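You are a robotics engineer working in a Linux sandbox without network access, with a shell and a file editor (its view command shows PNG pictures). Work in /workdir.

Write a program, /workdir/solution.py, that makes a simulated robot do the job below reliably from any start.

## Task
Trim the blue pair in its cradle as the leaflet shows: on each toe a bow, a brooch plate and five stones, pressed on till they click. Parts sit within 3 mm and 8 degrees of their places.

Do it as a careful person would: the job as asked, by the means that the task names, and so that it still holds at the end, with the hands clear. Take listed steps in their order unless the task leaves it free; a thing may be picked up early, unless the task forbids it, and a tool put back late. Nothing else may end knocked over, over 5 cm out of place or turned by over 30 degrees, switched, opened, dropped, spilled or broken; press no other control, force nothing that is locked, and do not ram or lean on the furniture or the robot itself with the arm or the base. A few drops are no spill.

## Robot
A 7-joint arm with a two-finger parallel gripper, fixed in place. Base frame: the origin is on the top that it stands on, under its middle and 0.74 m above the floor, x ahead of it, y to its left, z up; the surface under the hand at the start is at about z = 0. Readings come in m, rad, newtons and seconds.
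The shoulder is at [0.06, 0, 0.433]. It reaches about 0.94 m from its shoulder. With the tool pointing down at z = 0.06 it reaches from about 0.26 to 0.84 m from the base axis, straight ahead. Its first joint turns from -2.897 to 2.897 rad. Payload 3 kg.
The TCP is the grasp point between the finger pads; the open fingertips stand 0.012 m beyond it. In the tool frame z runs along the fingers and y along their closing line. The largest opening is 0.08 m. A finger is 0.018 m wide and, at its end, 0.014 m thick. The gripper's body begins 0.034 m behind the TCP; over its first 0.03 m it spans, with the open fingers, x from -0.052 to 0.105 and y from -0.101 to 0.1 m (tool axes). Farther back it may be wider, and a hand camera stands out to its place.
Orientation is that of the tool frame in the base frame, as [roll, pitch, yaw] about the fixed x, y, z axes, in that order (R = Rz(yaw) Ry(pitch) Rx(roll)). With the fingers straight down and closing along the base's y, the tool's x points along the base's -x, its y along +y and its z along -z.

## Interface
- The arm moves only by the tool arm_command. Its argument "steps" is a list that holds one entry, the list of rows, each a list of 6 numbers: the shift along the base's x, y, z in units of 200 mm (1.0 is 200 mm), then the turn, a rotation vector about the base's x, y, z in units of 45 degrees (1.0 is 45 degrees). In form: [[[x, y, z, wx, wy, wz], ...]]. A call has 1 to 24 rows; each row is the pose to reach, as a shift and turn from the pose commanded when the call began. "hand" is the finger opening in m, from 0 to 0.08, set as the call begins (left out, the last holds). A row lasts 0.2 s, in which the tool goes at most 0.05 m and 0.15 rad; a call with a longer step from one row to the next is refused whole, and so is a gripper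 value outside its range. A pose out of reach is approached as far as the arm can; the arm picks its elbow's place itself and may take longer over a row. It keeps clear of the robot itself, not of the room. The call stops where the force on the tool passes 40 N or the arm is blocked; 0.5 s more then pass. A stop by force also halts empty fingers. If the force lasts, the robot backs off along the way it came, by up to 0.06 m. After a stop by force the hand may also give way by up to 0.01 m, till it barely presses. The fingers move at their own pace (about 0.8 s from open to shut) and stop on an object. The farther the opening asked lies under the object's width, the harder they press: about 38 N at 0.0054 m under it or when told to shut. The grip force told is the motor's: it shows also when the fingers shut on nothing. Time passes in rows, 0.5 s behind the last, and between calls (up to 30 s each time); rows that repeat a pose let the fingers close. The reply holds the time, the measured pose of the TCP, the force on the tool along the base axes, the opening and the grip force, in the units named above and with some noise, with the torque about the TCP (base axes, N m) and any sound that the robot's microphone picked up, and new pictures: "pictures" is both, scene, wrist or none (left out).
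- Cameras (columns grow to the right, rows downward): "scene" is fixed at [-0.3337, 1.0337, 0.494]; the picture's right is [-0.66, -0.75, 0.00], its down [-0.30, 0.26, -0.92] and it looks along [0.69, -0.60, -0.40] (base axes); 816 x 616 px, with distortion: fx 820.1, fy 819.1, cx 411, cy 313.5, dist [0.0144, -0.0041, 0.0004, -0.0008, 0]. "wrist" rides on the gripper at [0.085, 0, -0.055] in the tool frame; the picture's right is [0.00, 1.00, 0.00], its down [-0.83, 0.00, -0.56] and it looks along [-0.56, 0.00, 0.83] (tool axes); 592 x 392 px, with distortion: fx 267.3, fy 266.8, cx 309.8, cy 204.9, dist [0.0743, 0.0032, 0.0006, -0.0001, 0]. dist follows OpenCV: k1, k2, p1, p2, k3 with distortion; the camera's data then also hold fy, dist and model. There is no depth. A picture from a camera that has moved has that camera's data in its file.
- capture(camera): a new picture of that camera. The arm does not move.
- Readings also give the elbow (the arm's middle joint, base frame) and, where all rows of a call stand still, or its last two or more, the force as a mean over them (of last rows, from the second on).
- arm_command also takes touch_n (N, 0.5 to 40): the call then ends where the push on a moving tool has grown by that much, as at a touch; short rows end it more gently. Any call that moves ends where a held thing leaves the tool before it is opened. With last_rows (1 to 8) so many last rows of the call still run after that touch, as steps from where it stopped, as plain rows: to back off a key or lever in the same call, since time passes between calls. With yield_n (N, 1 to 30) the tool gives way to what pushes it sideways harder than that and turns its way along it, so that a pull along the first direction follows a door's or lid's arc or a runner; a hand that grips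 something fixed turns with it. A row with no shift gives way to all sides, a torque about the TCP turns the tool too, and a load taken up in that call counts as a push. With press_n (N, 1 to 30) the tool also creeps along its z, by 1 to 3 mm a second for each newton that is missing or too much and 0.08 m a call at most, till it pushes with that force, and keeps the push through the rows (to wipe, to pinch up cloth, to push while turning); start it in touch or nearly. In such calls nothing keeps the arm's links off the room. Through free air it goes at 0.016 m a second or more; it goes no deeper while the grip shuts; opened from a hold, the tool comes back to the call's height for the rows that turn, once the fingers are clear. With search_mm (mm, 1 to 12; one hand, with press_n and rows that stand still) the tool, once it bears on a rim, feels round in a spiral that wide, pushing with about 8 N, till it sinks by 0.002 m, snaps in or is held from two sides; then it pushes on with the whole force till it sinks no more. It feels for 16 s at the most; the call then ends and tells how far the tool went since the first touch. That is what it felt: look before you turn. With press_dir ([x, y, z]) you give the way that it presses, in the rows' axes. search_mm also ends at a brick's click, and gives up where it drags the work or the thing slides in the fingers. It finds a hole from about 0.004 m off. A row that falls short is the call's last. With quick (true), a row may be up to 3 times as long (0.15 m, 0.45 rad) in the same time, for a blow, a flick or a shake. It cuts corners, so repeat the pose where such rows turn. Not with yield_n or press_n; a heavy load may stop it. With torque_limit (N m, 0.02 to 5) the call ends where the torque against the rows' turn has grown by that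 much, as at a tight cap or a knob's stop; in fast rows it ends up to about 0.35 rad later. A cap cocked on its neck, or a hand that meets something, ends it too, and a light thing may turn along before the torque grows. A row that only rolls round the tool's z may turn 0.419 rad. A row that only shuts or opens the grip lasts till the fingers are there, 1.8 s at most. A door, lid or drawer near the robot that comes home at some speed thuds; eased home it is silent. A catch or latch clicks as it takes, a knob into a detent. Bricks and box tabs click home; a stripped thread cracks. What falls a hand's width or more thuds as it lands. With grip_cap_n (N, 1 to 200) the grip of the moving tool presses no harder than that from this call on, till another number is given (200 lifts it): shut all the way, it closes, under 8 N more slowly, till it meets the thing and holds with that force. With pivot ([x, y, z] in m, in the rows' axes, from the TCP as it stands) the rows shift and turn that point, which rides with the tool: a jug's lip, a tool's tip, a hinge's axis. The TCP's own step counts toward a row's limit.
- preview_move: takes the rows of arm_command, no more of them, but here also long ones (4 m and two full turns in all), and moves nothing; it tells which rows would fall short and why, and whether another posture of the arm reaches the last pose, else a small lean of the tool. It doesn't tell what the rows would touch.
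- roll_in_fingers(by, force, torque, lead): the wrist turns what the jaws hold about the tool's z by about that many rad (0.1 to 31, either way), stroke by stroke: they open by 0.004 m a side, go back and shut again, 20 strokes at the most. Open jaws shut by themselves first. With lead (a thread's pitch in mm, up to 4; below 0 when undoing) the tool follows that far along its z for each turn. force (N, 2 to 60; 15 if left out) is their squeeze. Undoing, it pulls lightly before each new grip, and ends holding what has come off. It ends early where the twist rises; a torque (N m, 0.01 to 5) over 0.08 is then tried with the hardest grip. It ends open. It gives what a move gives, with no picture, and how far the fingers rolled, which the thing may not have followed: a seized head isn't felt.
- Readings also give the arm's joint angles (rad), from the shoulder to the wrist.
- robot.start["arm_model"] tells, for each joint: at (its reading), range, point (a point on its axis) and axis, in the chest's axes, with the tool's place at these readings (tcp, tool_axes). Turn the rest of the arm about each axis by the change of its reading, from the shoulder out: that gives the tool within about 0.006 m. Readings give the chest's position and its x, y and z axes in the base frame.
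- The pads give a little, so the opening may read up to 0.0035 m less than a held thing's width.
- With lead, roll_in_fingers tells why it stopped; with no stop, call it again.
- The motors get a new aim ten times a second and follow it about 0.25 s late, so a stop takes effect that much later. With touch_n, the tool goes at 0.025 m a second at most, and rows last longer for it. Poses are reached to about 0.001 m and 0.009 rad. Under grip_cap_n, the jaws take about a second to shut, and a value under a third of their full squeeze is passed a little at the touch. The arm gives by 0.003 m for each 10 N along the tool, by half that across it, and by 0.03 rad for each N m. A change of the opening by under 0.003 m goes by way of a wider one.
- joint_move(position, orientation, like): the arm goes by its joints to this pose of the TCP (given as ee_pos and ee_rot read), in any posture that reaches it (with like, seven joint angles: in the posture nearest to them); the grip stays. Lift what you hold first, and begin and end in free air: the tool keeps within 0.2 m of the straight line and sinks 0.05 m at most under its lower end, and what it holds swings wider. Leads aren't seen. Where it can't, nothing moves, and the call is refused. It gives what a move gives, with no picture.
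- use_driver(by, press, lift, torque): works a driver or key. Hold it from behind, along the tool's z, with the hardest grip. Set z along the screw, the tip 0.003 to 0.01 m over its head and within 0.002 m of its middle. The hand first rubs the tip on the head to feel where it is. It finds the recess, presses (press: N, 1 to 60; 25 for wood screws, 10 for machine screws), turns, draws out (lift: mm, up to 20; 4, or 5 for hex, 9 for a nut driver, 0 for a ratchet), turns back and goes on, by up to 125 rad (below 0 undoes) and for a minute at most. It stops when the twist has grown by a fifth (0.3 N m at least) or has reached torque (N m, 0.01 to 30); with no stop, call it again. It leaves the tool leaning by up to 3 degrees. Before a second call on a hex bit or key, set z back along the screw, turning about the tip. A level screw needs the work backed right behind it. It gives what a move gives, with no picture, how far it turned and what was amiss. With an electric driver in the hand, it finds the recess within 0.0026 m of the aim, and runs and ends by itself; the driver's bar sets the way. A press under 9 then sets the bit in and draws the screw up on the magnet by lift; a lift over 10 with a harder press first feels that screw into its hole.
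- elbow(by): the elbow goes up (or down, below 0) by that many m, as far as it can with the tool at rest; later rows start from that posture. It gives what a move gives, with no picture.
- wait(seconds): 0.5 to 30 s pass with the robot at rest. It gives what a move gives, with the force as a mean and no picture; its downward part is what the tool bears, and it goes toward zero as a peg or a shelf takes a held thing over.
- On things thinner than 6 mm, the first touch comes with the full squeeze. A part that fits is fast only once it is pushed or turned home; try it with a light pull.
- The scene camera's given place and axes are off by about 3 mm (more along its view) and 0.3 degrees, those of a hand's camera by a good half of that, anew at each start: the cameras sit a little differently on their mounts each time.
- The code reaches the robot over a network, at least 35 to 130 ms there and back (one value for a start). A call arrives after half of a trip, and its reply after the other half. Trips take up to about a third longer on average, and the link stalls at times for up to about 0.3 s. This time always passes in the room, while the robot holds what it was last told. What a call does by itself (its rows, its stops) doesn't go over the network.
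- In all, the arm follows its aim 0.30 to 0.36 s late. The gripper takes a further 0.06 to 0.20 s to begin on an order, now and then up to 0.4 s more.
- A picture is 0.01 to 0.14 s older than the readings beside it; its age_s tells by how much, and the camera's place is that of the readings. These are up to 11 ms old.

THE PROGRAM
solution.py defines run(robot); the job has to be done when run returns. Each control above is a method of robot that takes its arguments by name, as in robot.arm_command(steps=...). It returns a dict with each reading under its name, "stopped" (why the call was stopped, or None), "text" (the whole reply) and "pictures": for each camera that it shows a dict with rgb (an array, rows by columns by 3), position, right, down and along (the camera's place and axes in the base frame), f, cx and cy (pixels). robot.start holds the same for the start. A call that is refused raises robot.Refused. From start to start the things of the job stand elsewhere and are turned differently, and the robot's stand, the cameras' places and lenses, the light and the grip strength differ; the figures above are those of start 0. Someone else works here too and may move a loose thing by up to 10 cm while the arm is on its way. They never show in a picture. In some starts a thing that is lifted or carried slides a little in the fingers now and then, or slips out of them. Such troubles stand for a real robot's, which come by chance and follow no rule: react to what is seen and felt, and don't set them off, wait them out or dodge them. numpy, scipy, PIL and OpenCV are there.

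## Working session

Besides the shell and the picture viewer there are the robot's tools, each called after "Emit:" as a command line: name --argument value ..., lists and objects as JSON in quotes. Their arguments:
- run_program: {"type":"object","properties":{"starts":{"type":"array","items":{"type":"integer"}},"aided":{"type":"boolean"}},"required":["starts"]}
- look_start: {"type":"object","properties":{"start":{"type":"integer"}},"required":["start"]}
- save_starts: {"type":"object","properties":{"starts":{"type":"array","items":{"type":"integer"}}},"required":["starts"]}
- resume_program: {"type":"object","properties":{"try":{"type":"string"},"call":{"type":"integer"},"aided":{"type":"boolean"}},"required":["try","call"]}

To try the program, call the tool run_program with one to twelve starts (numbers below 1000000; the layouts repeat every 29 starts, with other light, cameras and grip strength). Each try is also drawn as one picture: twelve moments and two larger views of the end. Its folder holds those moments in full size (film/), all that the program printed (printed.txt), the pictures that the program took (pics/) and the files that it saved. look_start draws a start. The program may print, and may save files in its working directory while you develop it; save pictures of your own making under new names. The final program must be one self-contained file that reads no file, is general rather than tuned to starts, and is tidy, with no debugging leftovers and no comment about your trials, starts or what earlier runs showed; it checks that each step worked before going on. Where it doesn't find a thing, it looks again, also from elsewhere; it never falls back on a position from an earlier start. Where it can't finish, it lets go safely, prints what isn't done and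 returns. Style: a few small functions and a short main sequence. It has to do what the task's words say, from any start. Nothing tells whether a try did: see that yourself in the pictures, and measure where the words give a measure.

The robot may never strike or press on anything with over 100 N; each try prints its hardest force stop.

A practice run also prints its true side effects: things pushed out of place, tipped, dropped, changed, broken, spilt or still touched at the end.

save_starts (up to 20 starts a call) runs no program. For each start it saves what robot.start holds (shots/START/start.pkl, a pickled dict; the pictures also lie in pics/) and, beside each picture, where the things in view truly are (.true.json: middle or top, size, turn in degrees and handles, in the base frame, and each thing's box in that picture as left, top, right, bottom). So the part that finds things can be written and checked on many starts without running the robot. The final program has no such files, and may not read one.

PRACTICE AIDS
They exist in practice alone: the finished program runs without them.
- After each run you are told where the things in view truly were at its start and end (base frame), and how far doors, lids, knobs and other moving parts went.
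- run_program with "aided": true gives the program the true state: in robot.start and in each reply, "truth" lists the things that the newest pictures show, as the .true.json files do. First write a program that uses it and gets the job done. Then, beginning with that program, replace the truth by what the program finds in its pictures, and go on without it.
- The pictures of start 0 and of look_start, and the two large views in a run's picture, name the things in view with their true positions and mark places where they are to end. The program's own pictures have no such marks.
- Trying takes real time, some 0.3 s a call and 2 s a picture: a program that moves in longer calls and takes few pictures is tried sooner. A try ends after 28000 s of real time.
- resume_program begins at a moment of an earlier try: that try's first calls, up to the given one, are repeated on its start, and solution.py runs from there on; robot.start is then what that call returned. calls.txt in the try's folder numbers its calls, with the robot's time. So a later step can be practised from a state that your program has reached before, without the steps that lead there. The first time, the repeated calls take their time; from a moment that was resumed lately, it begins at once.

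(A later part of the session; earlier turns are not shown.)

```bash
cd /workdir; wc -l src/*; ls runs | tail -30; cat dev/b.sh
```

```text
  121 src/a_geometry.py
  211 src/b_vision.py
  181 src/c_things.py
  223 src/d_arm.py
  213 src/e_bench.py
  301 src/f_find.py
  249 src/g_handle.py
  234 src/h_main.py
 1733 total
028_start64
028_start68
028_start70
028_start72
028_start76
028_start77
028_start78
028_start82
028_start84
029_start58
029_start60
029_start62
029_start64
029_start68
029_start70
029_start76
029_start77
029_start78
029_start82
030_start59
030_start61
030_start63
030_start65
030_start67
030_start69
030_start71
030_start73
030_start79
030_start84
030_start86
cd /workdir; cat src/[a-z]_*.py "$@" > solution.py; python3 -m py_compile solution.py && python3 -m pyflakes solution.py 2>/dev/null; rm -rf __pycache__
```

```bash
cd /workdir; cat src/a_geometry.py src/b_vision.py
```

```text
"""Trim the blue pair in its cradle: shoes, bows, brooch plates, pink stones, centre stones.

Lengths are in mm and angles in degrees. A pose is a 4 x 4 matrix. The hand's frame has z up
along the fingers, y along their closing line, and the wrist camera on its -x side.
"""
from contextlib import contextmanager, suppress
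from dataclasses import dataclass
from functools import cache, lru_cache
from heapq import heappop, heappush, nlargest
from itertools import chain, islice, product
from operator import itemgetter

import cv2
import numpy as np
from scipy import ndimage
from scipy.spatial.transform import Rotation

inv = np.linalg.inv
norm = np.linalg.norm


class Setback(Exception):
    """A step did not work out."""


class NoRoom(Setback):
    """The hand has no free way to do something."""


# ---------------------------------------------------------------- poses and solids

def pose(x=0.0, y=0.0, z=0.0, yaw=0.0, pitch=0.0, roll=0.0):
    turn = Rotation.from_euler('ZYX', [yaw, pitch, roll], degrees=True)
    return frame(turn.as_matrix(), (x, y, z))


def frame(axes, origin):
    place = np.eye(4)
    place[:3, :3], place[:3, 3] = axes, origin
    return place


def apply(place, points):
    return np.asarray(points) @ place[:3, :3].T + place[:3, 3]


def raised(place, height):
    return frame(place[:3, :3], place[:3, 3] + (0, 0, height))


def angles(place):
    """Yaw, pitch and roll."""
    return Rotation.from_matrix(place[:3, :3]).as_euler('ZYX', degrees=True)


def heading(place):
    return np.degrees(np.arctan2(-place[0, 1], place[1, 1]))


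def tilt(place):
    return np.degrees(np.arccos(np.clip(place[2, 2], -1, 1)))


def turn_between(start, end):
    return Rotation.from_matrix(end[:3, :3] @ start[:3, :3].T).as_rotvec(degrees=True)


def apart(one, other):
    """Distance as seen from above."""
    return norm(one[:2, 3] - other[:2, 3])


def blend(start, end, share):
    turn = Rotation.from_rotvec(share * turn_between(start, end), degrees=True).as_matrix()
    return frame(turn @ start[:3, :3], start[:3, 3] + share * (end[:3, 3] - start[:3, 3]))


def wrapped(angle, low=-180.0):
    return (angle - low) % 360 + low


def box(x, y, z, rounding=0.0):
    """A box by its three ranges; rounding widens it all round in plan."""
    ranges = np.array([x, y, z], float)
    return np.r_[ranges.mean(1), np.ptp(ranges, axis=1) / 2, rounding]


def pillar(x, y, radius, z):
    return box((x, x), (y, y), z, radius)


def gaps(boxes, points):
    """How far each point keeps from each box, in plan and in height; negative inside."""
    gap = np.abs(points[..., None, :] - boxes[:, :3]) - boxes[:, 3:6]
    plan = gap[..., :2]
    plan = norm(np.maximum(plan, 0), axis=-1) + np.minimum(plan.max(-1), 0) - boxes[:, 6]
    return plan, gap[..., 2]


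def corners_of(block):
    """Points round the lower and upper rim of a box."""
    turns = np.radians(np.arange(15, 360, 30))
    outward = np.c_[np.cos(turns), np.sin(turns), 0 * turns]
    rim = np.sign(outward) * block[3:6] + outward * block[6]
    return block[:3] + np.vstack([rim + (0, 0, side * block[5]) for side in (-1, 1)])


def skin(boxes, spacing):
    """Points that cover the faces of boxes."""
    points = []
    for block in boxes:
        half = block[3:6] + (block[6], block[6], 0)
        ticks = [np.linspace(-1, 1, int(np.ceil(2 * size / spacing)) + 1) for size in half]
        grid = np.array(list(product(*ticks)))
        grid = grid[np.abs(grid).max(1) == 1]
        if block[6]:
            grid[:, :2] /= np.maximum(norm(grid[:, :2], axis=1, keepdims=True), 1)
        points.append(block[:3] + grid * half)
    return np.vstack(points)


# ---------------------------------------------------------------- seeing outlines

# Weights on red, green and blue that set a colour off against what lies around it.
GOLD, YELLOW, PINK, GREEN = (0, 6, -9), (3, 1.5, -6.5), (3, -7.5, 4.5), (-3.3, 3.3, 0)
BLUE, WOOD, WHITE, DARK = (-3, 0, 3), (3, 0, -3), (0, 2.5, 2.5), (-1.2, -1.2, -1.2)


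def outline(corners, colour, spacing, side=(0, 0), closed=True):
    """Points along the rim of a coloured face that lies to the left of the corners' run.

    A row holds the point, the outward normal, the colour, and how far outward and upward
    the side face runs that shares this colour.
    """
    corners = np.array(corners, float)
    ends = np.roll(corners, -1, 0) if closed else corners[1:]
    rows = []
    for start, end in zip(corners, ends):
        along = end - start
        count = max(1, round(norm(along) / spacing))
        normal = np.array([along[1], -along[0], 0]) / norm(along[:2])
        rows += [np.r_[start + along * (i + 0.5) / count, normal, colour, side]
                 for i in range(count)]
    return np.array(rows)


def rectangle(x, y, z, length, width):
    return [(x + a * length / 2, y + b * width / 2, z)
            for a, b in ((1, -1), (1, 1), (-1, 1), (-1, -1))]


def arc(x, y, z, radius, start=0, end=345, count=24):
    return [(x + radius * np.cos(a), y + radius * np.sin(a), z)
            for a in np.radians(np.linspace(start, end, count))]


def moved(shape, place):
    return np.c_[apply(place, shape[:, :3]), shape[:, 3:6] @ place[:3, :3].T, shape[:, 6:]]


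def contrast(inside, outside, colour):
    """About 1 or more where the inside has that colour and the outside has not."""
    return ((inside - outside) * colour).sum(-1) / ((inside + outside).sum(-1) / 3 + 20)


class View:
    """A picture with the pose of its camera (x right, y down, z along)."""

    def __init__(self, picture, eye=None):
        self.eye = self.given_eye(picture) if eye is None else eye
        self.rgb = cv2.GaussianBlur(picture['rgb'].astype(np.float32), (0, 0), 0.6)
        self.focal = np.array([picture['f'], picture.get('fy', picture['f'])])
        self.centre = np.array([picture['cx'], picture['cy']])
        self.lens = picture.get('dist', np.zeros(5))

    @staticmethod
    def given_eye(picture):
        axes = np.array([picture['right'], picture['down'], picture['along']]).T
        return frame(Rotation.from_matrix(axes).as_matrix(), 1000 * np.array(picture['position']))

    def project(self, points):
        seen = apply(inv(self.eye), points)
        x, y = np.moveaxis(seen[..., :2] / np.maximum(seen[..., 2:], 1), -1, 0)
        k1, k2, p1, p2, k3 = self.lens
        r2 = np.minimum(x * x + y * y, 3)
        gain = 1 + r2 * (k1 + r2 * (k2 + r2 * k3)) + 2 * (p1 * y + p2 * x)
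        return np.stack([x * gain + p2 * r2, y * gain + p1 * r2], -1) * self.focal + self.centre

    def colours(self, pixels):
        """The colours at an array of pixel places; nan outside the picture."""
        return cv2.remap(self.rgb, pixels.astype(np.float32), None, cv2.INTER_LINEAR,
                         borderValue=(np.nan,) * 3)

    def hide(self, points):
        """Blank what a convex body covers."""
        corners = np.clip(self.project(points), -5000, 5000).astype(np.int32)
        mask = cv2.fillConvexPoly(np.zeros(self.rgb.shape[:2], np.uint8), cv2.convexHull(corners), 1)
        self.rgb[mask > 0] = np.nan


def plan_grid(about, reach, step):
    """Points of a level grid that reaches so far along a pose's x and y."""
    ticks = [step * np.arange(-(size // step), size // step + 1) for size in reach]
    return apply(about, np.stack(np.meshgrid(*ticks, 0, indexing='ij'), -1)[:, :, 0])


def peaks(score, spacing, least):
    """The cells of a score's local maxima, best first."""
    cells = np.argwhere((score == ndimage.maximum_filter(score, spacing)) & (score > least))
    return sorted(map(tuple, cells), key=lambda cell: -score[cell])


def scan(view, shape, about, reach, step, yaws, least, close=False):
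    """Level poses within reach of a pose where the picture shows a shape, as (score, pose)."""
    shape = shape[::1 + len(shape) // 90]
    rim = int(norm(shape[:, :2], axis=1).max() / step) + 3
    grid = plan_grid(about, np.add(reach, (rim + 0.01) * step), step)
    rows, columns = np.subtract(grid.shape[:2], 2 * rim)

    @cache
    def layer(level, colour):
        rgb = view.colours(view.project(grid + (0, 0, level * step)))
        rgb = (rgb[:-1, :-1] + rgb[1:, :-1] + rgb[:-1, 1:] + rgb[1:, 1:]) / 4
        return np.stack([rgb @ np.float32(colour), rgb.mean(-1) + 10])

    @lru_cache(150)
    def edges(level, colour, across):
        inside = layer(level, colour)
        outside = np.roll(inside, across, (1, 2))
        return np.nan_to_num(np.clip((inside[0] - outside[0]) / (inside[1] + outside[1]), -1, 1))

    best, best_yaw = np.full((rows, columns), -1.0), np.zeros((rows, columns))
    for yaw in yaws:
        turned = moved(shape, pose(yaw=yaw))
        if close:
            turned[:, :3] = silhouette(turned, apply(inv(about), view.eye[:3, 3]))
        layers = [(round(row[2] / step), tuple(row[6:9])) for row in turned.tolist()]
        inner, outer = (np.floor(turned[:, :2] / step + side * turned[:, 3:5]).astype(int) + rim
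                        for side in (-1.4, 1.4))
        score = np.zeros((rows, columns), np.float32)
        for key, (i, j), across in zip(layers, inner.tolist(), (inner - outer).tolist()):
            score += edges(*key, tuple(across))[i:i + rows, j:j + columns]
        best_yaw[score > best] = yaw
        best = np.maximum(best, score)
    best /= len(shape)
    return [(best[i, j], pose(*grid[i + rim, j + rim], heading(about) + best_yaw[i, j]))
            for i, j in peaks(best, rim, least)]


def spots(view, colour, about, reach, least):
    """Where the picture shows a speck of a colour on a level, as (score, pose)."""
    grid = plan_grid(about, reach, 2.0)
    rgb = cv2.GaussianBlur(view.colours(view.project(grid)), (5, 5), 1.0)
    ring = np.round(arc(0, 0, 0, 7, 0, 330, 12))[:, :2].astype(int)
    rises = [contrast(rgb, np.roll(rgb, shift, (0, 1)), np.float32(colour)) for shift in ring]
    score = np.sort(np.nan_to_num(rises), 0)[2]
    return [(score[cell], pose(*grid[cell])) for cell in peaks(score, 9, least)]


def silhouette(shape, eye):
    """The rim's points, or those across the side face where these stand farther out."""
    sight = eye - shape[:, :3]
    ahead = (sight * shape[:, 3:6]).sum(1)
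    farther = shape[:, 9] * sight[:, 2] > shape[:, 10] * ahead
    side = shape[:, 9:10] * shape[:, 3:6] + shape[:, 10:] * (0, 0, 1)
    return shape[:, :3] + farther[:, None] * side


def find_edges(view, shape, place, reach):
    """Pair a placed shape's silhouette with the edges that the picture shows within reach of it.

    Gives the points that have an edge, the edges' pixels and normals, and the count in view.
    """
    eye = apply(inv(place), view.eye[:3, 3])
    points = silhouette(shape, eye)
    pixels = view.project(apply(place, points))
    along = view.project(apply(place, points + np.cross(shape[:, 3:6], (0, 0, 0.1)))) - pixels
    normals = along[:, ::-1] * (1, -1) / norm(along, axis=1, keepdims=True)
    span = np.clip(reach * view.focal[0] / norm(eye), 2, 16)
    offsets = np.arange(-np.ceil(span) - 1.5, np.ceil(span) + 1.6, 0.5)
    profile = view.colours(pixels[:, None] + offsets[:, None] * normals[:, None])
    strength = contrast(profile[:, :-4], profile[:, 4:], shape[:, None, 6:9])
    in_view = np.isfinite(strength).all(1)
    rise = ((profile[:, :-4] - profile[:, 4:]) * shape[:, None, 6:9]).sum(-1)
    offsets, rows = offsets[2:-2], np.arange(len(shape))
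    crest = (rise[:, 1:-1] >= rise[:, :-2]) & (rise[:, 1:-1] > rise[:, 2:])
    merit = crest * strength[:, 1:-1] * (1 - 0.5 * (offsets[1:-1] / span) ** 2)
    peak = 1 + np.nan_to_num(merit).argmax(1)
    keep = in_view & crest[rows, peak - 1] & (strength[rows, peak] > 0.22)
    before, at, after = (rise[rows, peak + k][keep] for k in (-1, 0, 1))
    shift = offsets[peak[keep]] + 0.25 * (before - after) / (before - 2 * at + after)
    return points[keep], pixels[keep] + shift[:, None] * normals[keep], normals[keep], in_view.sum()


def settle(misfit, step):
    """One robust Gauss-Newton update of parameters that are expected near 0, within about 1."""
    miss = misfit(step)
    slope = np.array([(misfit(step + nudge) - miss) / 1e-3 for nudge in 1e-3 * np.eye(len(step))])
    change = np.zeros(len(step))
    for scale in (8, 4, 2, 1, 0.7, 0.7):
        weighted = slope / (1 + ((miss + change @ slope) / scale) ** 2)
        change = np.linalg.solve(weighted @ slope.T + np.eye(len(step)), -weighted @ miss - step)
    return step + change


def fit(shape, place, views, slack, reach=3.0, mount_slack=()):
    """Lay a shape on the edges that the views show; gives its pose and the share that matches.

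    slack is how far each of pose()'s arguments may be off. With mount_slack the cameras'
    common mounting error is fitted too, and the views are corrected by it.
    """
    slack = np.r_[slack, np.zeros(6 - len(slack)), mount_slack]
    eyes = [view.eye for view in views]

    def misfit(step):
        change = step * slack
        trial, mount = place @ pose(*change[:6]), pose(*change[6:])
        misses = []
        for view, eye, (points, pixels, normals, _) in zip(views, eyes, edges):
            view.eye = eye @ mount
            misses.append(((view.project(apply(trial, points)) - pixels) * normals).sum(1))
        return np.concatenate(misses)

    step, fitted = np.zeros(len(slack)), place
    for share in (1, 0.6, 0.3, 0.3):
        edges = [find_edges(view, shape, fitted, share * reach) for view in views]
        step = settle(misfit, step)
        fitted, misses = place @ pose(*(step * slack)[:6]), misfit(step)
    in_view = max(sum(found[3] for found in edges), len(shape) * len(views) / 3)
    return fitted, (np.abs(misses) < 1.2).sum() / in_view
```

```bash
cd /workdir; cat src/c_things.py src/d_arm.py
```

```text
# ---------------------------------------------------------------- the things of the job

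@dataclass(eq=False)
class Kind:
    """What a sort of thing looks like and takes up, in a frame at the middle of its underside."""
    name: str
    shape: np.ndarray
    solid: list
    symmetry: int = 360     # the turn after which it looks the same
    step: float = 2.0       # grid on which it is looked for

    def __post_init__(self):
        self.solid = np.array(self.solid)
        self.corners = np.array([corners_of(block) for block in self.solid])
        self.radius = norm(self.shape[:, :2], axis=1).max()
        self.height = self.corners[..., 2].max()

    @property
    def yaws(self):
        return np.arange(0, self.symmetry, min(15, 1.5 * np.degrees(self.step / self.radius)))

    @property
    def turns(self):
        return [pose(yaw=yaw) for yaw in range(0, 360, self.symmetry)]


@dataclass(eq=False)
class Part(Kind):
    holds: tuple = ()       # (cost, pose of the fingertips, width between them, greatest lean)
    travel: float = 0.0     # way from meeting its post, pin or socket until it is seated
    push: float = 10.0      # force that seats it, N
    fallen: tuple = ()      # (shape, yaws, pose) of the other ways in which it comes to rest


def shoe_kind(name, outward, sticker):
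    """The frame lies under the post, with x towards the heel."""
    throat = [(45.3, -33.2, 24.2), (33.4, -31.9, 28.6), (22.3, -24.4, 36.7), (13.4, -11.7, 42.8),
              (10.6, -0.4, 43.8), (13.4, 10.3, 42.4), (20.8, 21.5, 37.7), (30.2, 29.5, 30.2),
              (41.2, 33.7, 23.7), (50.4, 34, 20.7)]
    throat = [(x, outward * y, z) for x, y, z in throat[::outward]]
    label = [(x, y, z + 0.3 * (x - 141.9)) for x, y, z in arc(141.9, outward * 0.9, 62.5, 11)]
    shape = np.vstack([outline(rectangle(0, 0, 44.5, 15.5, 21.5), GOLD, 2.4, side=(0, -5)),
                       outline(label, sticker, 3), outline(throat, BLUE, 4, closed=False)])
    profile = ((-67, -52, 12, 18), (-52, -38, 18, 24), (-38, -25, 23, 29), (-25, -9, 32, 39),
               (-9, 16, 37, 44.5), (16, 85, 38, 40), (85, 112, 28, 56), (112, 140, 30, 78),
               (140, 165, 29, 98), (165, 183, 23, 110))
    solid = [box((start, end), (-side, side), (0, top)) for start, end, side, top in profile]
    holds = [(cost, pose(x, outward * y, z, -0.8 * outward), width, 0) for cost, x, y, z, width
             in ((0, 86, 3.3, 20, 50), (4, 88, 3.3, 26, 50), (15, 142, 1, 68, 57))]
    return Part(name, shape, solid + [box((-3, 3), (-3, 3), (0, 59.5))], step=3.0, holds=holds,
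                travel=18.0)


def bow_kind():
    quarter = [(7.9, 0), (7.9, 8.5), (7.3, 8.6), (14.1, 30.9), (14.2, 33.4), (13, 36), (9.4, 37)]
    half = quarter + [(-x, y) for x, y in quarter[:0:-1]]
    rim = [(side * x, side * y, 6) for side in (1, -1) for x, y in half]
    solid = [box((-7.5, 7.5), (-9, 9), (0, 6)), box((-11, 11), (-22, 22), (0, 6))]
    solid += [box((-14, 14), sorted((side * 22, side * 37)), (0, 6)) for side in (1, -1)]
    return Part('bow', outline(rim, WHITE, 2, side=(0, -4.6)), solid, symmetry=180,
                holds=[(0, pose(z=1.2, yaw=90), 15, 22), (12, pose(z=1.2), 74, 15)], travel=14.5)


def plate_kind():
    lobe = outline(arc(12.1, 12.1, 3, 7.6, -90, 180, 18), GOLD, 2, side=(0, -3.3), closed=False)
    flank = outline([(11.8, -4.5, 3), (11.8, 4.5, 3)], GOLD, 2, side=(0, -3.3), closed=False)
    shape = np.vstack([moved(np.vstack([lobe, flank]), pose(yaw=yaw)) for yaw in range(0, 360, 90)])
    solid = [pillar(x, y, radius, (0, top)) for x, y in PINS for radius, top in ((7.5, 3), (2, 8))]
    solid.append(box((-12, 12), (-12, 12), (0, 3)))
    holds = [(0, pose(z=-2.5), 37, 0), (8, pose(z=0.6), 37, 0), (6, pose(z=-3, yaw=45), 49, 32)]
    return Part('brooch plate', shape, solid, symmetry=90, step=1.5, holds=holds, travel=8.5)


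def lying_shape(colour, girth, cup, gem):
    """A stone on its side, with the gem towards x and the frame under the middle of the cup."""
    def rim(x, radius, way):
        return [(x, way * y, z) for z, y, _ in arc(girth, 0, 0, radius, -74, 74, 6)]

    base, mouth = rim(-cup / 2, girth, -1), rim(cup / 2, girth, 1)
    girdle, table = rim(cup / 2, gem, -1), rim(cup / 2 + 0.53 * gem, 0.55 * gem, 1)
    runs = (([mouth[-1], *base, mouth[0]], GOLD), ([girdle[-1], *table, girdle[0]], colour),
            (mouth, GOLD), (girdle, colour))
    edges = [outline(run, tint, girth / 5, closed=False) for run, tint in runs]
    for edge in edges[:2]:
        edge[:, 10] = 2 * (girth - edge[:, 2])
    return np.vstack(edges)


def upturned_shape(girth, cup, bore, rest):
    """A stone that rests on its gem and shows its bore."""
    rim = arc(0, 0, 0, girth, -83, 83, 12) + arc(0, 0, cup, girth, 97, 263, 12)
    return np.vstack([outline(apply(rest, run)[::-1], colour, girth / 4)
                      for run, colour in ((rim, GOLD), (arc(0, 0, 0, bore, 0, 330, 12), DARK))])


def stone_kind(name, colour, girth, cup, height, gem, bore, travel, holds):
    """A gem in a gold cup of some radius and height, with a bore underneath."""
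    girdle = outline(arc(0, 0, cup, gem, 0, 350, 36), colour, gem, side=(-0.15 * gem, 0.38 * gem))
    on_head = np.vstack([outline(arc(0, 0, height, girth), GOLD, girth, side=(0, -cup)),
                         outline(arc(0, 0, height, bore), DARK, bore)])
    on_facet = pose(-0.37 * cup, 0, 0.73 * girth + 0.68 * cup, pitch=133)
    yaws = range(0, 360, 15)
    fallen = [(lying_shape(colour, girth, cup, gem), yaws, pose(-cup / 2, 0, girth, pitch=90)),
              (upturned_shape(girth, cup, bore, on_facet), yaws, on_facet),
              (on_head, [0], pose(z=height, pitch=180))]
    return Part(name, girdle, [pillar(0, 0, girth, (0, height))], symmetry=15, step=gem / 4,
                holds=[(0, tips, 2 * girth, 45) for tips in holds], travel=travel, push=20.0,
                fallen=fallen)


def cradle_kind():
    """x points from the toes to the heels, y to the right shoe's side."""
    faces = [outline(arc(*spot, 11), colour, 6) for spot, colour in zip(STICKERS, (GREEN, YELLOW))]
    faces.append(outline(rectangle(0, 0, 18, 260, 230), WOOD, 12, side=(0, -18)))
    solid = [box((-130, 130), (-115, 115), (0, 18))]
    for y in (57.5, -57.5):
        faces.append(outline(rectangle(97, y, 26, 38, 38), DARK, 6, side=(0, -8)))
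        solid.append(box((78, 116), (y - 19, y + 19), (0, 26)))
    solid += [pillar(-87.3, y, 5, (0, 36)) for y in (-85, -26.7, 26.7, 85)]
    return Kind('cradle', np.vstack(faces), solid, step=4.0)


def mat_kind():
    """x points away from the robot. Long edges that run on past the corners count against it."""
    faces = [outline(rectangle(0, 0, MAT_TOP, 380, 972), BLUE, 15)]
    for side, (start, end) in product((1, -1), ((500, 650), (-650, -500))):
        run = [(side * 190, side * start, MAT_TOP), (side * 190, side * end, MAT_TOP)]
        faces.append(outline(run, WOOD, 15, closed=False))
    return Kind('mat', np.vstack(faces), [box((-190, 190), (-486, 486), (-50, MAT_TOP))],
                symmetry=180, step=8.0)


def leaflet_kind():
    """The frame lies at the middle of its foot; it leans back along x, towards a wall."""
    rim = [(60, 210, 104), (0, 210, 0), (0, -210, 0), (60, -210, 104)]
    sides = [outline(rim[k:k + 2], (-3, 0, 4), 5, closed=False) for k in (0, 2)]
    solid = [box((x, 220), (-213, 213), (0, 1.73 * x + 9)) for x in range(0, 155, 5)]
    return Kind('leaflet', np.vstack(sides + [outline(rim[1:3], WHITE, 15, closed=False)]),
                solid + [box((200, 400), (-2000, 2000), (0, 2000))], step=4.0)


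PINS = ((12, 12), (-12, 12), (-12, -12), (12, -12))
STICKERS = ((-113, -92, 18), (-113, 92, 18))
MAT_TOP = 9.0
RACK = Kind('rack', outline(rectangle(0, 0, 3, 270, 55), WOOD, 6, side=(0, -3)),
            [box((-137, 137), (-28, 28), (0, 3)), box((-137, 137), (-11.5, 11.5), (0, 12))],
            symmetry=180, step=3.0)
MAT, LEAFLET, CRADLE = mat_kind(), leaflet_kind(), cradle_kind()
LEFT_SHOE, RIGHT_SHOE = shoe_kind('left shoe', -1, GREEN), shoe_kind('right shoe', 1, YELLOW)
BOW, PLATE = bow_kind(), plate_kind()
PINK_STONE = stone_kind('pink stone', PINK, girth=6.5, cup=7.9, height=11, gem=5.75, bore=2.4,
                        travel=4.5, holds=[pose(3, 0, 2), pose(-3, 0, 2)])
GREEN_STONE = stone_kind('centre stone', GREEN, girth=9, cup=14, height=19, gem=7.7, bore=4.2,
                         travel=7.0, holds=[pose(z=11.7)])
SHOES, FLATS, STONES = (LEFT_SHOE, RIGHT_SHOE), (BOW, PLATE), (PINK_STONE, GREEN_STONE)


@dataclass(eq=False)
class Thing:
    """A thing that lies loose, or rides on a parent: the cradle, another part or the arm."""
    kind: Kind
    local: np.ndarray
    parent: object = None
    score: float = 1.0      # how clearly it was seen

    @property
    def place(self):
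        return self.local if self.parent is None else self.parent.place @ self.local

    @property
    def middle(self):
        return apply(self.place, self.kind.solid[:, :3].mean(0))

    def seen_at(self, place):
        self.local = place if self.parent is None else inv(self.parent.place) @ place

    def hand_to(self, parent):
        place, self.parent = self.place, parent
        self.seen_at(place)


# ---------------------------------------------------------------- the arm

SHOULDER = np.array([60.0, 0.0, 433.0])
STRETCH = (217.0, 716.0)    # least and greatest distance from the shoulder to the wrist
UPPER_ARM, FOREARM = 326.6, 392.8
LEAST_BEND = -27.0          # of the hand against the forearm
TWIST = (-142.0, 232.0)     # range of the hand's yaw against the arm's direction
EASY_TWIST = (-95.0, 185.0)
TIP = 12.3                  # the fingertips stand this far beyond the hand's origin
GIVE = np.array([0.15, 0.15, 0.3])  # mm per N
FINGER = np.vstack([skin([box((-9, 9), (0, 14), (-TIP, 8))], 4.5),
                    skin([box((-11, 11), (4, 28), (14, 34))], 10)])
BODY = np.vstack([skin([box((-23, 23), (-102, 102), (33, 110)), box((23, 53), (-26, 26), (43, 85)),
                        box((-103, -70), (-26, 26), (45, 90)),
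                        box((-115, -100), (-26, 26), (63, 90))], 16),
                  skin([pillar(0, 0, 52, (110, 160)), pillar(0, 0, 100, (160, 260))], 35)])


def fingers(opening):
    finger = FINGER + (0, opening / 2, 0)
    return finger, finger * (1, -1, 1)


def wrist_point(hand):
    """Where the wrist's axes cross, measured from the shoulder."""
    up = hand[:3, 2]
    flange = hand[:3, 3] + 207 * up - SHOULDER
    outward = flange * (1, 1, 0)
    outward -= up * (outward @ up)
    return flange - 88 * outward / norm(outward)


def overreach(hand):
    """1 where a pose is too far for the arm, -1 where it is too near, else 0."""
    wrist = wrist_point(hand)
    stretch = norm(wrist)
    if not STRETCH[0] <= stretch <= STRETCH[1]:
        return np.sign(stretch - STRETCH[0])
    corner = np.arccos((stretch ** 2 + FOREARM ** 2 - UPPER_ARM ** 2) / (2 * stretch * FOREARM))
    forearm = np.degrees(np.arccos(wrist[2] / stretch) + corner) + 12.1
    lean = np.degrees(np.arcsin(hand[:2, 2] @ wrist[:2] / norm(wrist[:2])))
    return -1 if 180 + lean - forearm < LEAST_BEND else 0


def polar(hand):
    """Azimuth, radius, height, twist, pitch and roll."""
    x, y, _ = hand[:3, 3] - SHOULDER
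    azimuth, (yaw, pitch, roll) = np.degrees(np.arctan2(y, x)), angles(hand)
    return np.array([azimuth, np.hypot(x, y), hand[2, 3], yaw - azimuth, pitch, roll])


def from_polar(azimuth, radius, z, twist, pitch, roll):
    """That pose, drawn in or pushed out as far as the arm's reach asks."""
    outward = np.array([np.cos(np.radians(azimuth)), np.sin(np.radians(azimuth)), 0])
    hand = pose(*(SHOULDER + radius * outward)[:2], z, azimuth + twist, pitch, roll)
    for _ in range(100):
        excess = overreach(hand)
        if not excess:
            break
        hand[:3, 3] -= 2 * excess * outward
    return hand


def spaced(corners, stride):
    """Polar poses that lead from corner to corner, round the robot, at most a stride apart."""
    line = [corners[0]]
    for start, end in zip(corners, corners[1:]):
        change = end - start
        way = np.hypot(np.radians(change[0]) * max(start[1], end[1]), norm(change[1:3]))
        count = int(max(way, 5 * norm([change[0] + change[3], *change[4:]])) / stride) + 1
        line += [start + change * (k + 1) / count for k in range(count)]
    return np.array(line)


def straight(start, end, stride=36.0):
    count = int(max(norm(end[:3, 3] - start[:3, 3]) / stride, norm(turn_between(start, end)) / 8.3))
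    return [blend(start, end, (k + 1) / (count + 1)) for k in range(count + 1)]


class Arm:
    """The robot's controls in terms of absolute hand poses."""

    def __init__(self, robot):
        self.robot = robot
        self.clicks = 0                             # stones heard to snap on, less those that popped
        self.load, self.load_bias = None, pose()    # the held part, and how it seemed misplaced
        self.note(robot.start)
        self.start = self.aim = self.place
        self.mount = inv(self.place) @ View.given_eye(robot.start['pictures']['wrist'])

    def note(self, reply):
        tool = Rotation.from_euler('xyz', reply['ee_rot']).as_matrix()
        self.place = frame(tool * (-1, 1, -1), 1000 * np.array(reply['ee_pos']))
        self.width = 1000 * reply['grip_width']
        self.wrist = -np.degrees(reply['joint angles'][6])
        self.contorted = abs(reply['joint angles'][2]) > 1.2 or abs(reply['joint angles'][4]) > 2
        self.force = np.array(reply['wrist_force'], float)
        heard = ' '.join(line for line in reply['text'].splitlines() if line.startswith('heard'))
        self.clicks += heard.count('snap') + heard.count('click') - heard.count('pop')
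        self.reply = reply

    def load_parts(self):
        """Points on each box of what the fingers hold, in the hand's frame."""
        load = self.load
        boxes = load.kind.solid if load else ()
        return [apply(load.local, skin([block], 4 + load.kind.radius / 8)) for block in boxes]

    def view(self, blanked=True):
        """The wrist's latest picture, by default without the fingers and what they hold."""
        view = View(self.reply['pictures']['wrist'], self.place @ self.mount)
        for points in (*fingers(self.width), *self.load_parts()) if blanked else ():
            view.hide(apply(self.place, points))
        return view

    def polar(self, hand):
        """Polar pose with the twist by which the wrist gets there."""
        values = polar(hand)
        nearest = wrapped(values[3], self.wrist - 180)
        values[3] = nearest if TWIST[0] < nearest < TWIST[1] else wrapped(nearest, -135)
        return values

    def effort(self, hand):
        """How unwelcome a pose is, for the wrist's way and strain and for nearness to the base."""
        _, radius, _, twist, _, _ = self.polar(hand)
        strain = abs(twist - np.clip(twist, *EASY_TWIST))
        return abs(twist - self.wrist) / 120 + strain / 8 + max(0, 320 - radius) / 30

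    def rows(self, path):
        rows, last = [], np.zeros(3)
        for hand in path:
            turn = turn_between(self.aim, hand)
            last = min(turn, turn * (1 - 360 / max(norm(turn), 1e-6)), key=lambda t: norm(t - last))
            rows.append([*(hand[:3, 3] - self.aim[:3, 3]) / 200, *last / 45])
        return [np.array(rows).tolist()]

    def can_follow(self, path):
        path = path[::-1][::1 + len(path) // 24][::-1]
        return 'fall short' not in self.robot.preview_move(steps=self.rows(path))['text']

    def follow(self, path, opening=None, picture=False, **options):
        """Go through the poses; False where something ended the motion early."""
        if opening is not None:
            options['hand'] = opening / 1000
        path = [row for start, end in zip([self.aim, *path], path) for row in straight(start, end, 49)]
        chunks = -(-len(path) // 24)
        for k in range(chunks):
            part = path[k * len(path) // chunks:(k + 1) * len(path) // chunks]
            pictures = 'wrist' if picture and k == chunks - 1 else 'none'
            self.note(self.robot.arm_command(steps=self.rows(part), pictures=pictures, **options))
            ended = bool(self.reply['stopped']) or 'out of reach' in self.reply['text']
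            self.aim = self.place if ended or 'press_n' in options else part[-1]
            if ended:
                return False
        return True

    def travel(self, path, opening=None, picture=False):
        """Follow a path through free air and come to rest."""
        if not self.follow(path + [path[-1]] * 2, opening, picture):
            raise Setback(f"the arm was stopped: {self.reply['stopped'] or 'out of reach'}")
        self.mind_load()
        strayed = norm(self.place[:3, 3] - self.aim[:3, 3]) > 2.5
        self.aim = blend(self.aim, self.place, 1 if strayed else 0.25)

    @property
    def lost_load(self):
        return self.load is not None and self.width < 4

    def mind_load(self):
        if self.lost_load:
            raise Setback(f'the {self.load.kind.name} has slipped out')

    def home_in(self, goal, weights=(1, 1, 0), tries=2):
        """Correct what is left between the hand and a pose that it has gone to."""
        for _ in range(tries):
            if norm((self.place - goal)[:3, 3] * weights) > 0.8:
                self.aim = blend(self.aim, self.place, 0.5)
                self.travel(straight(self.aim, goal))

    def ease(self, keep=0.0):
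        """Give way until the hand presses on nothing, but for a downward push to keep."""
        self.follow([self.aim] * 2)
        excess = self.force - (0, 0, np.clip(self.force[2], 0, keep))
        if norm(excess) > 3:
            self.follow([pose(*GIVE * excess) @ self.aim] * 3)
        self.aim = self.place

    def feel_to(self, goal, force, stride=2.0):
        """Go slowly towards a pose; False if the hand met that force first."""
        arrived = self.follow(straight(self.aim, goal, stride), touch_n=force)
        self.mind_load()
        return arrived

    def press(self, force, **search):
        """Push down until the hand sinks no more."""
        for _ in range(4):
            height, clicks = self.place[2, 3], self.clicks
            self.follow([self.aim] * 6, press_n=force, press_dir=[0, 0, -1], **search)
            self.mind_load()
            if search or self.clicks > clicks or height - self.place[2, 3] < 1.5:
                break

    def rise(self, height, picture=False):
        self.travel(straight(self.aim, raised(self.aim, height), 10), picture=picture)

    def grip(self, opening, picture=False):
        self.follow([self.aim] * 2, opening, picture)

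    def open_up(self):
        self.grip(min(80, self.width + 10))

    def reset_posture(self, hand):
        """Go to a pose in free air so that elbow and forearm end in the arm's plane."""
        azimuth, _, _, twist, _, _ = np.radians(self.polar(hand))
        tool = Rotation.from_matrix(hand[:3, :3] * (-1, 1, -1)).as_euler('xyz')
        with suppress(self.robot.Refused):
            if abs(self.reply['joint angles'][4]) > 0.4:
                self.note(self.robot.elbow(by=0.4))
            self.note(self.robot.joint_move(position=(hand[:3, 3] / 1000).tolist(),
                                            orientation=tool.tolist(),
                                            like=[azimuth, 0, 0, 2.5, 0, 0.6, -twist]))
        self.aim = self.place
```

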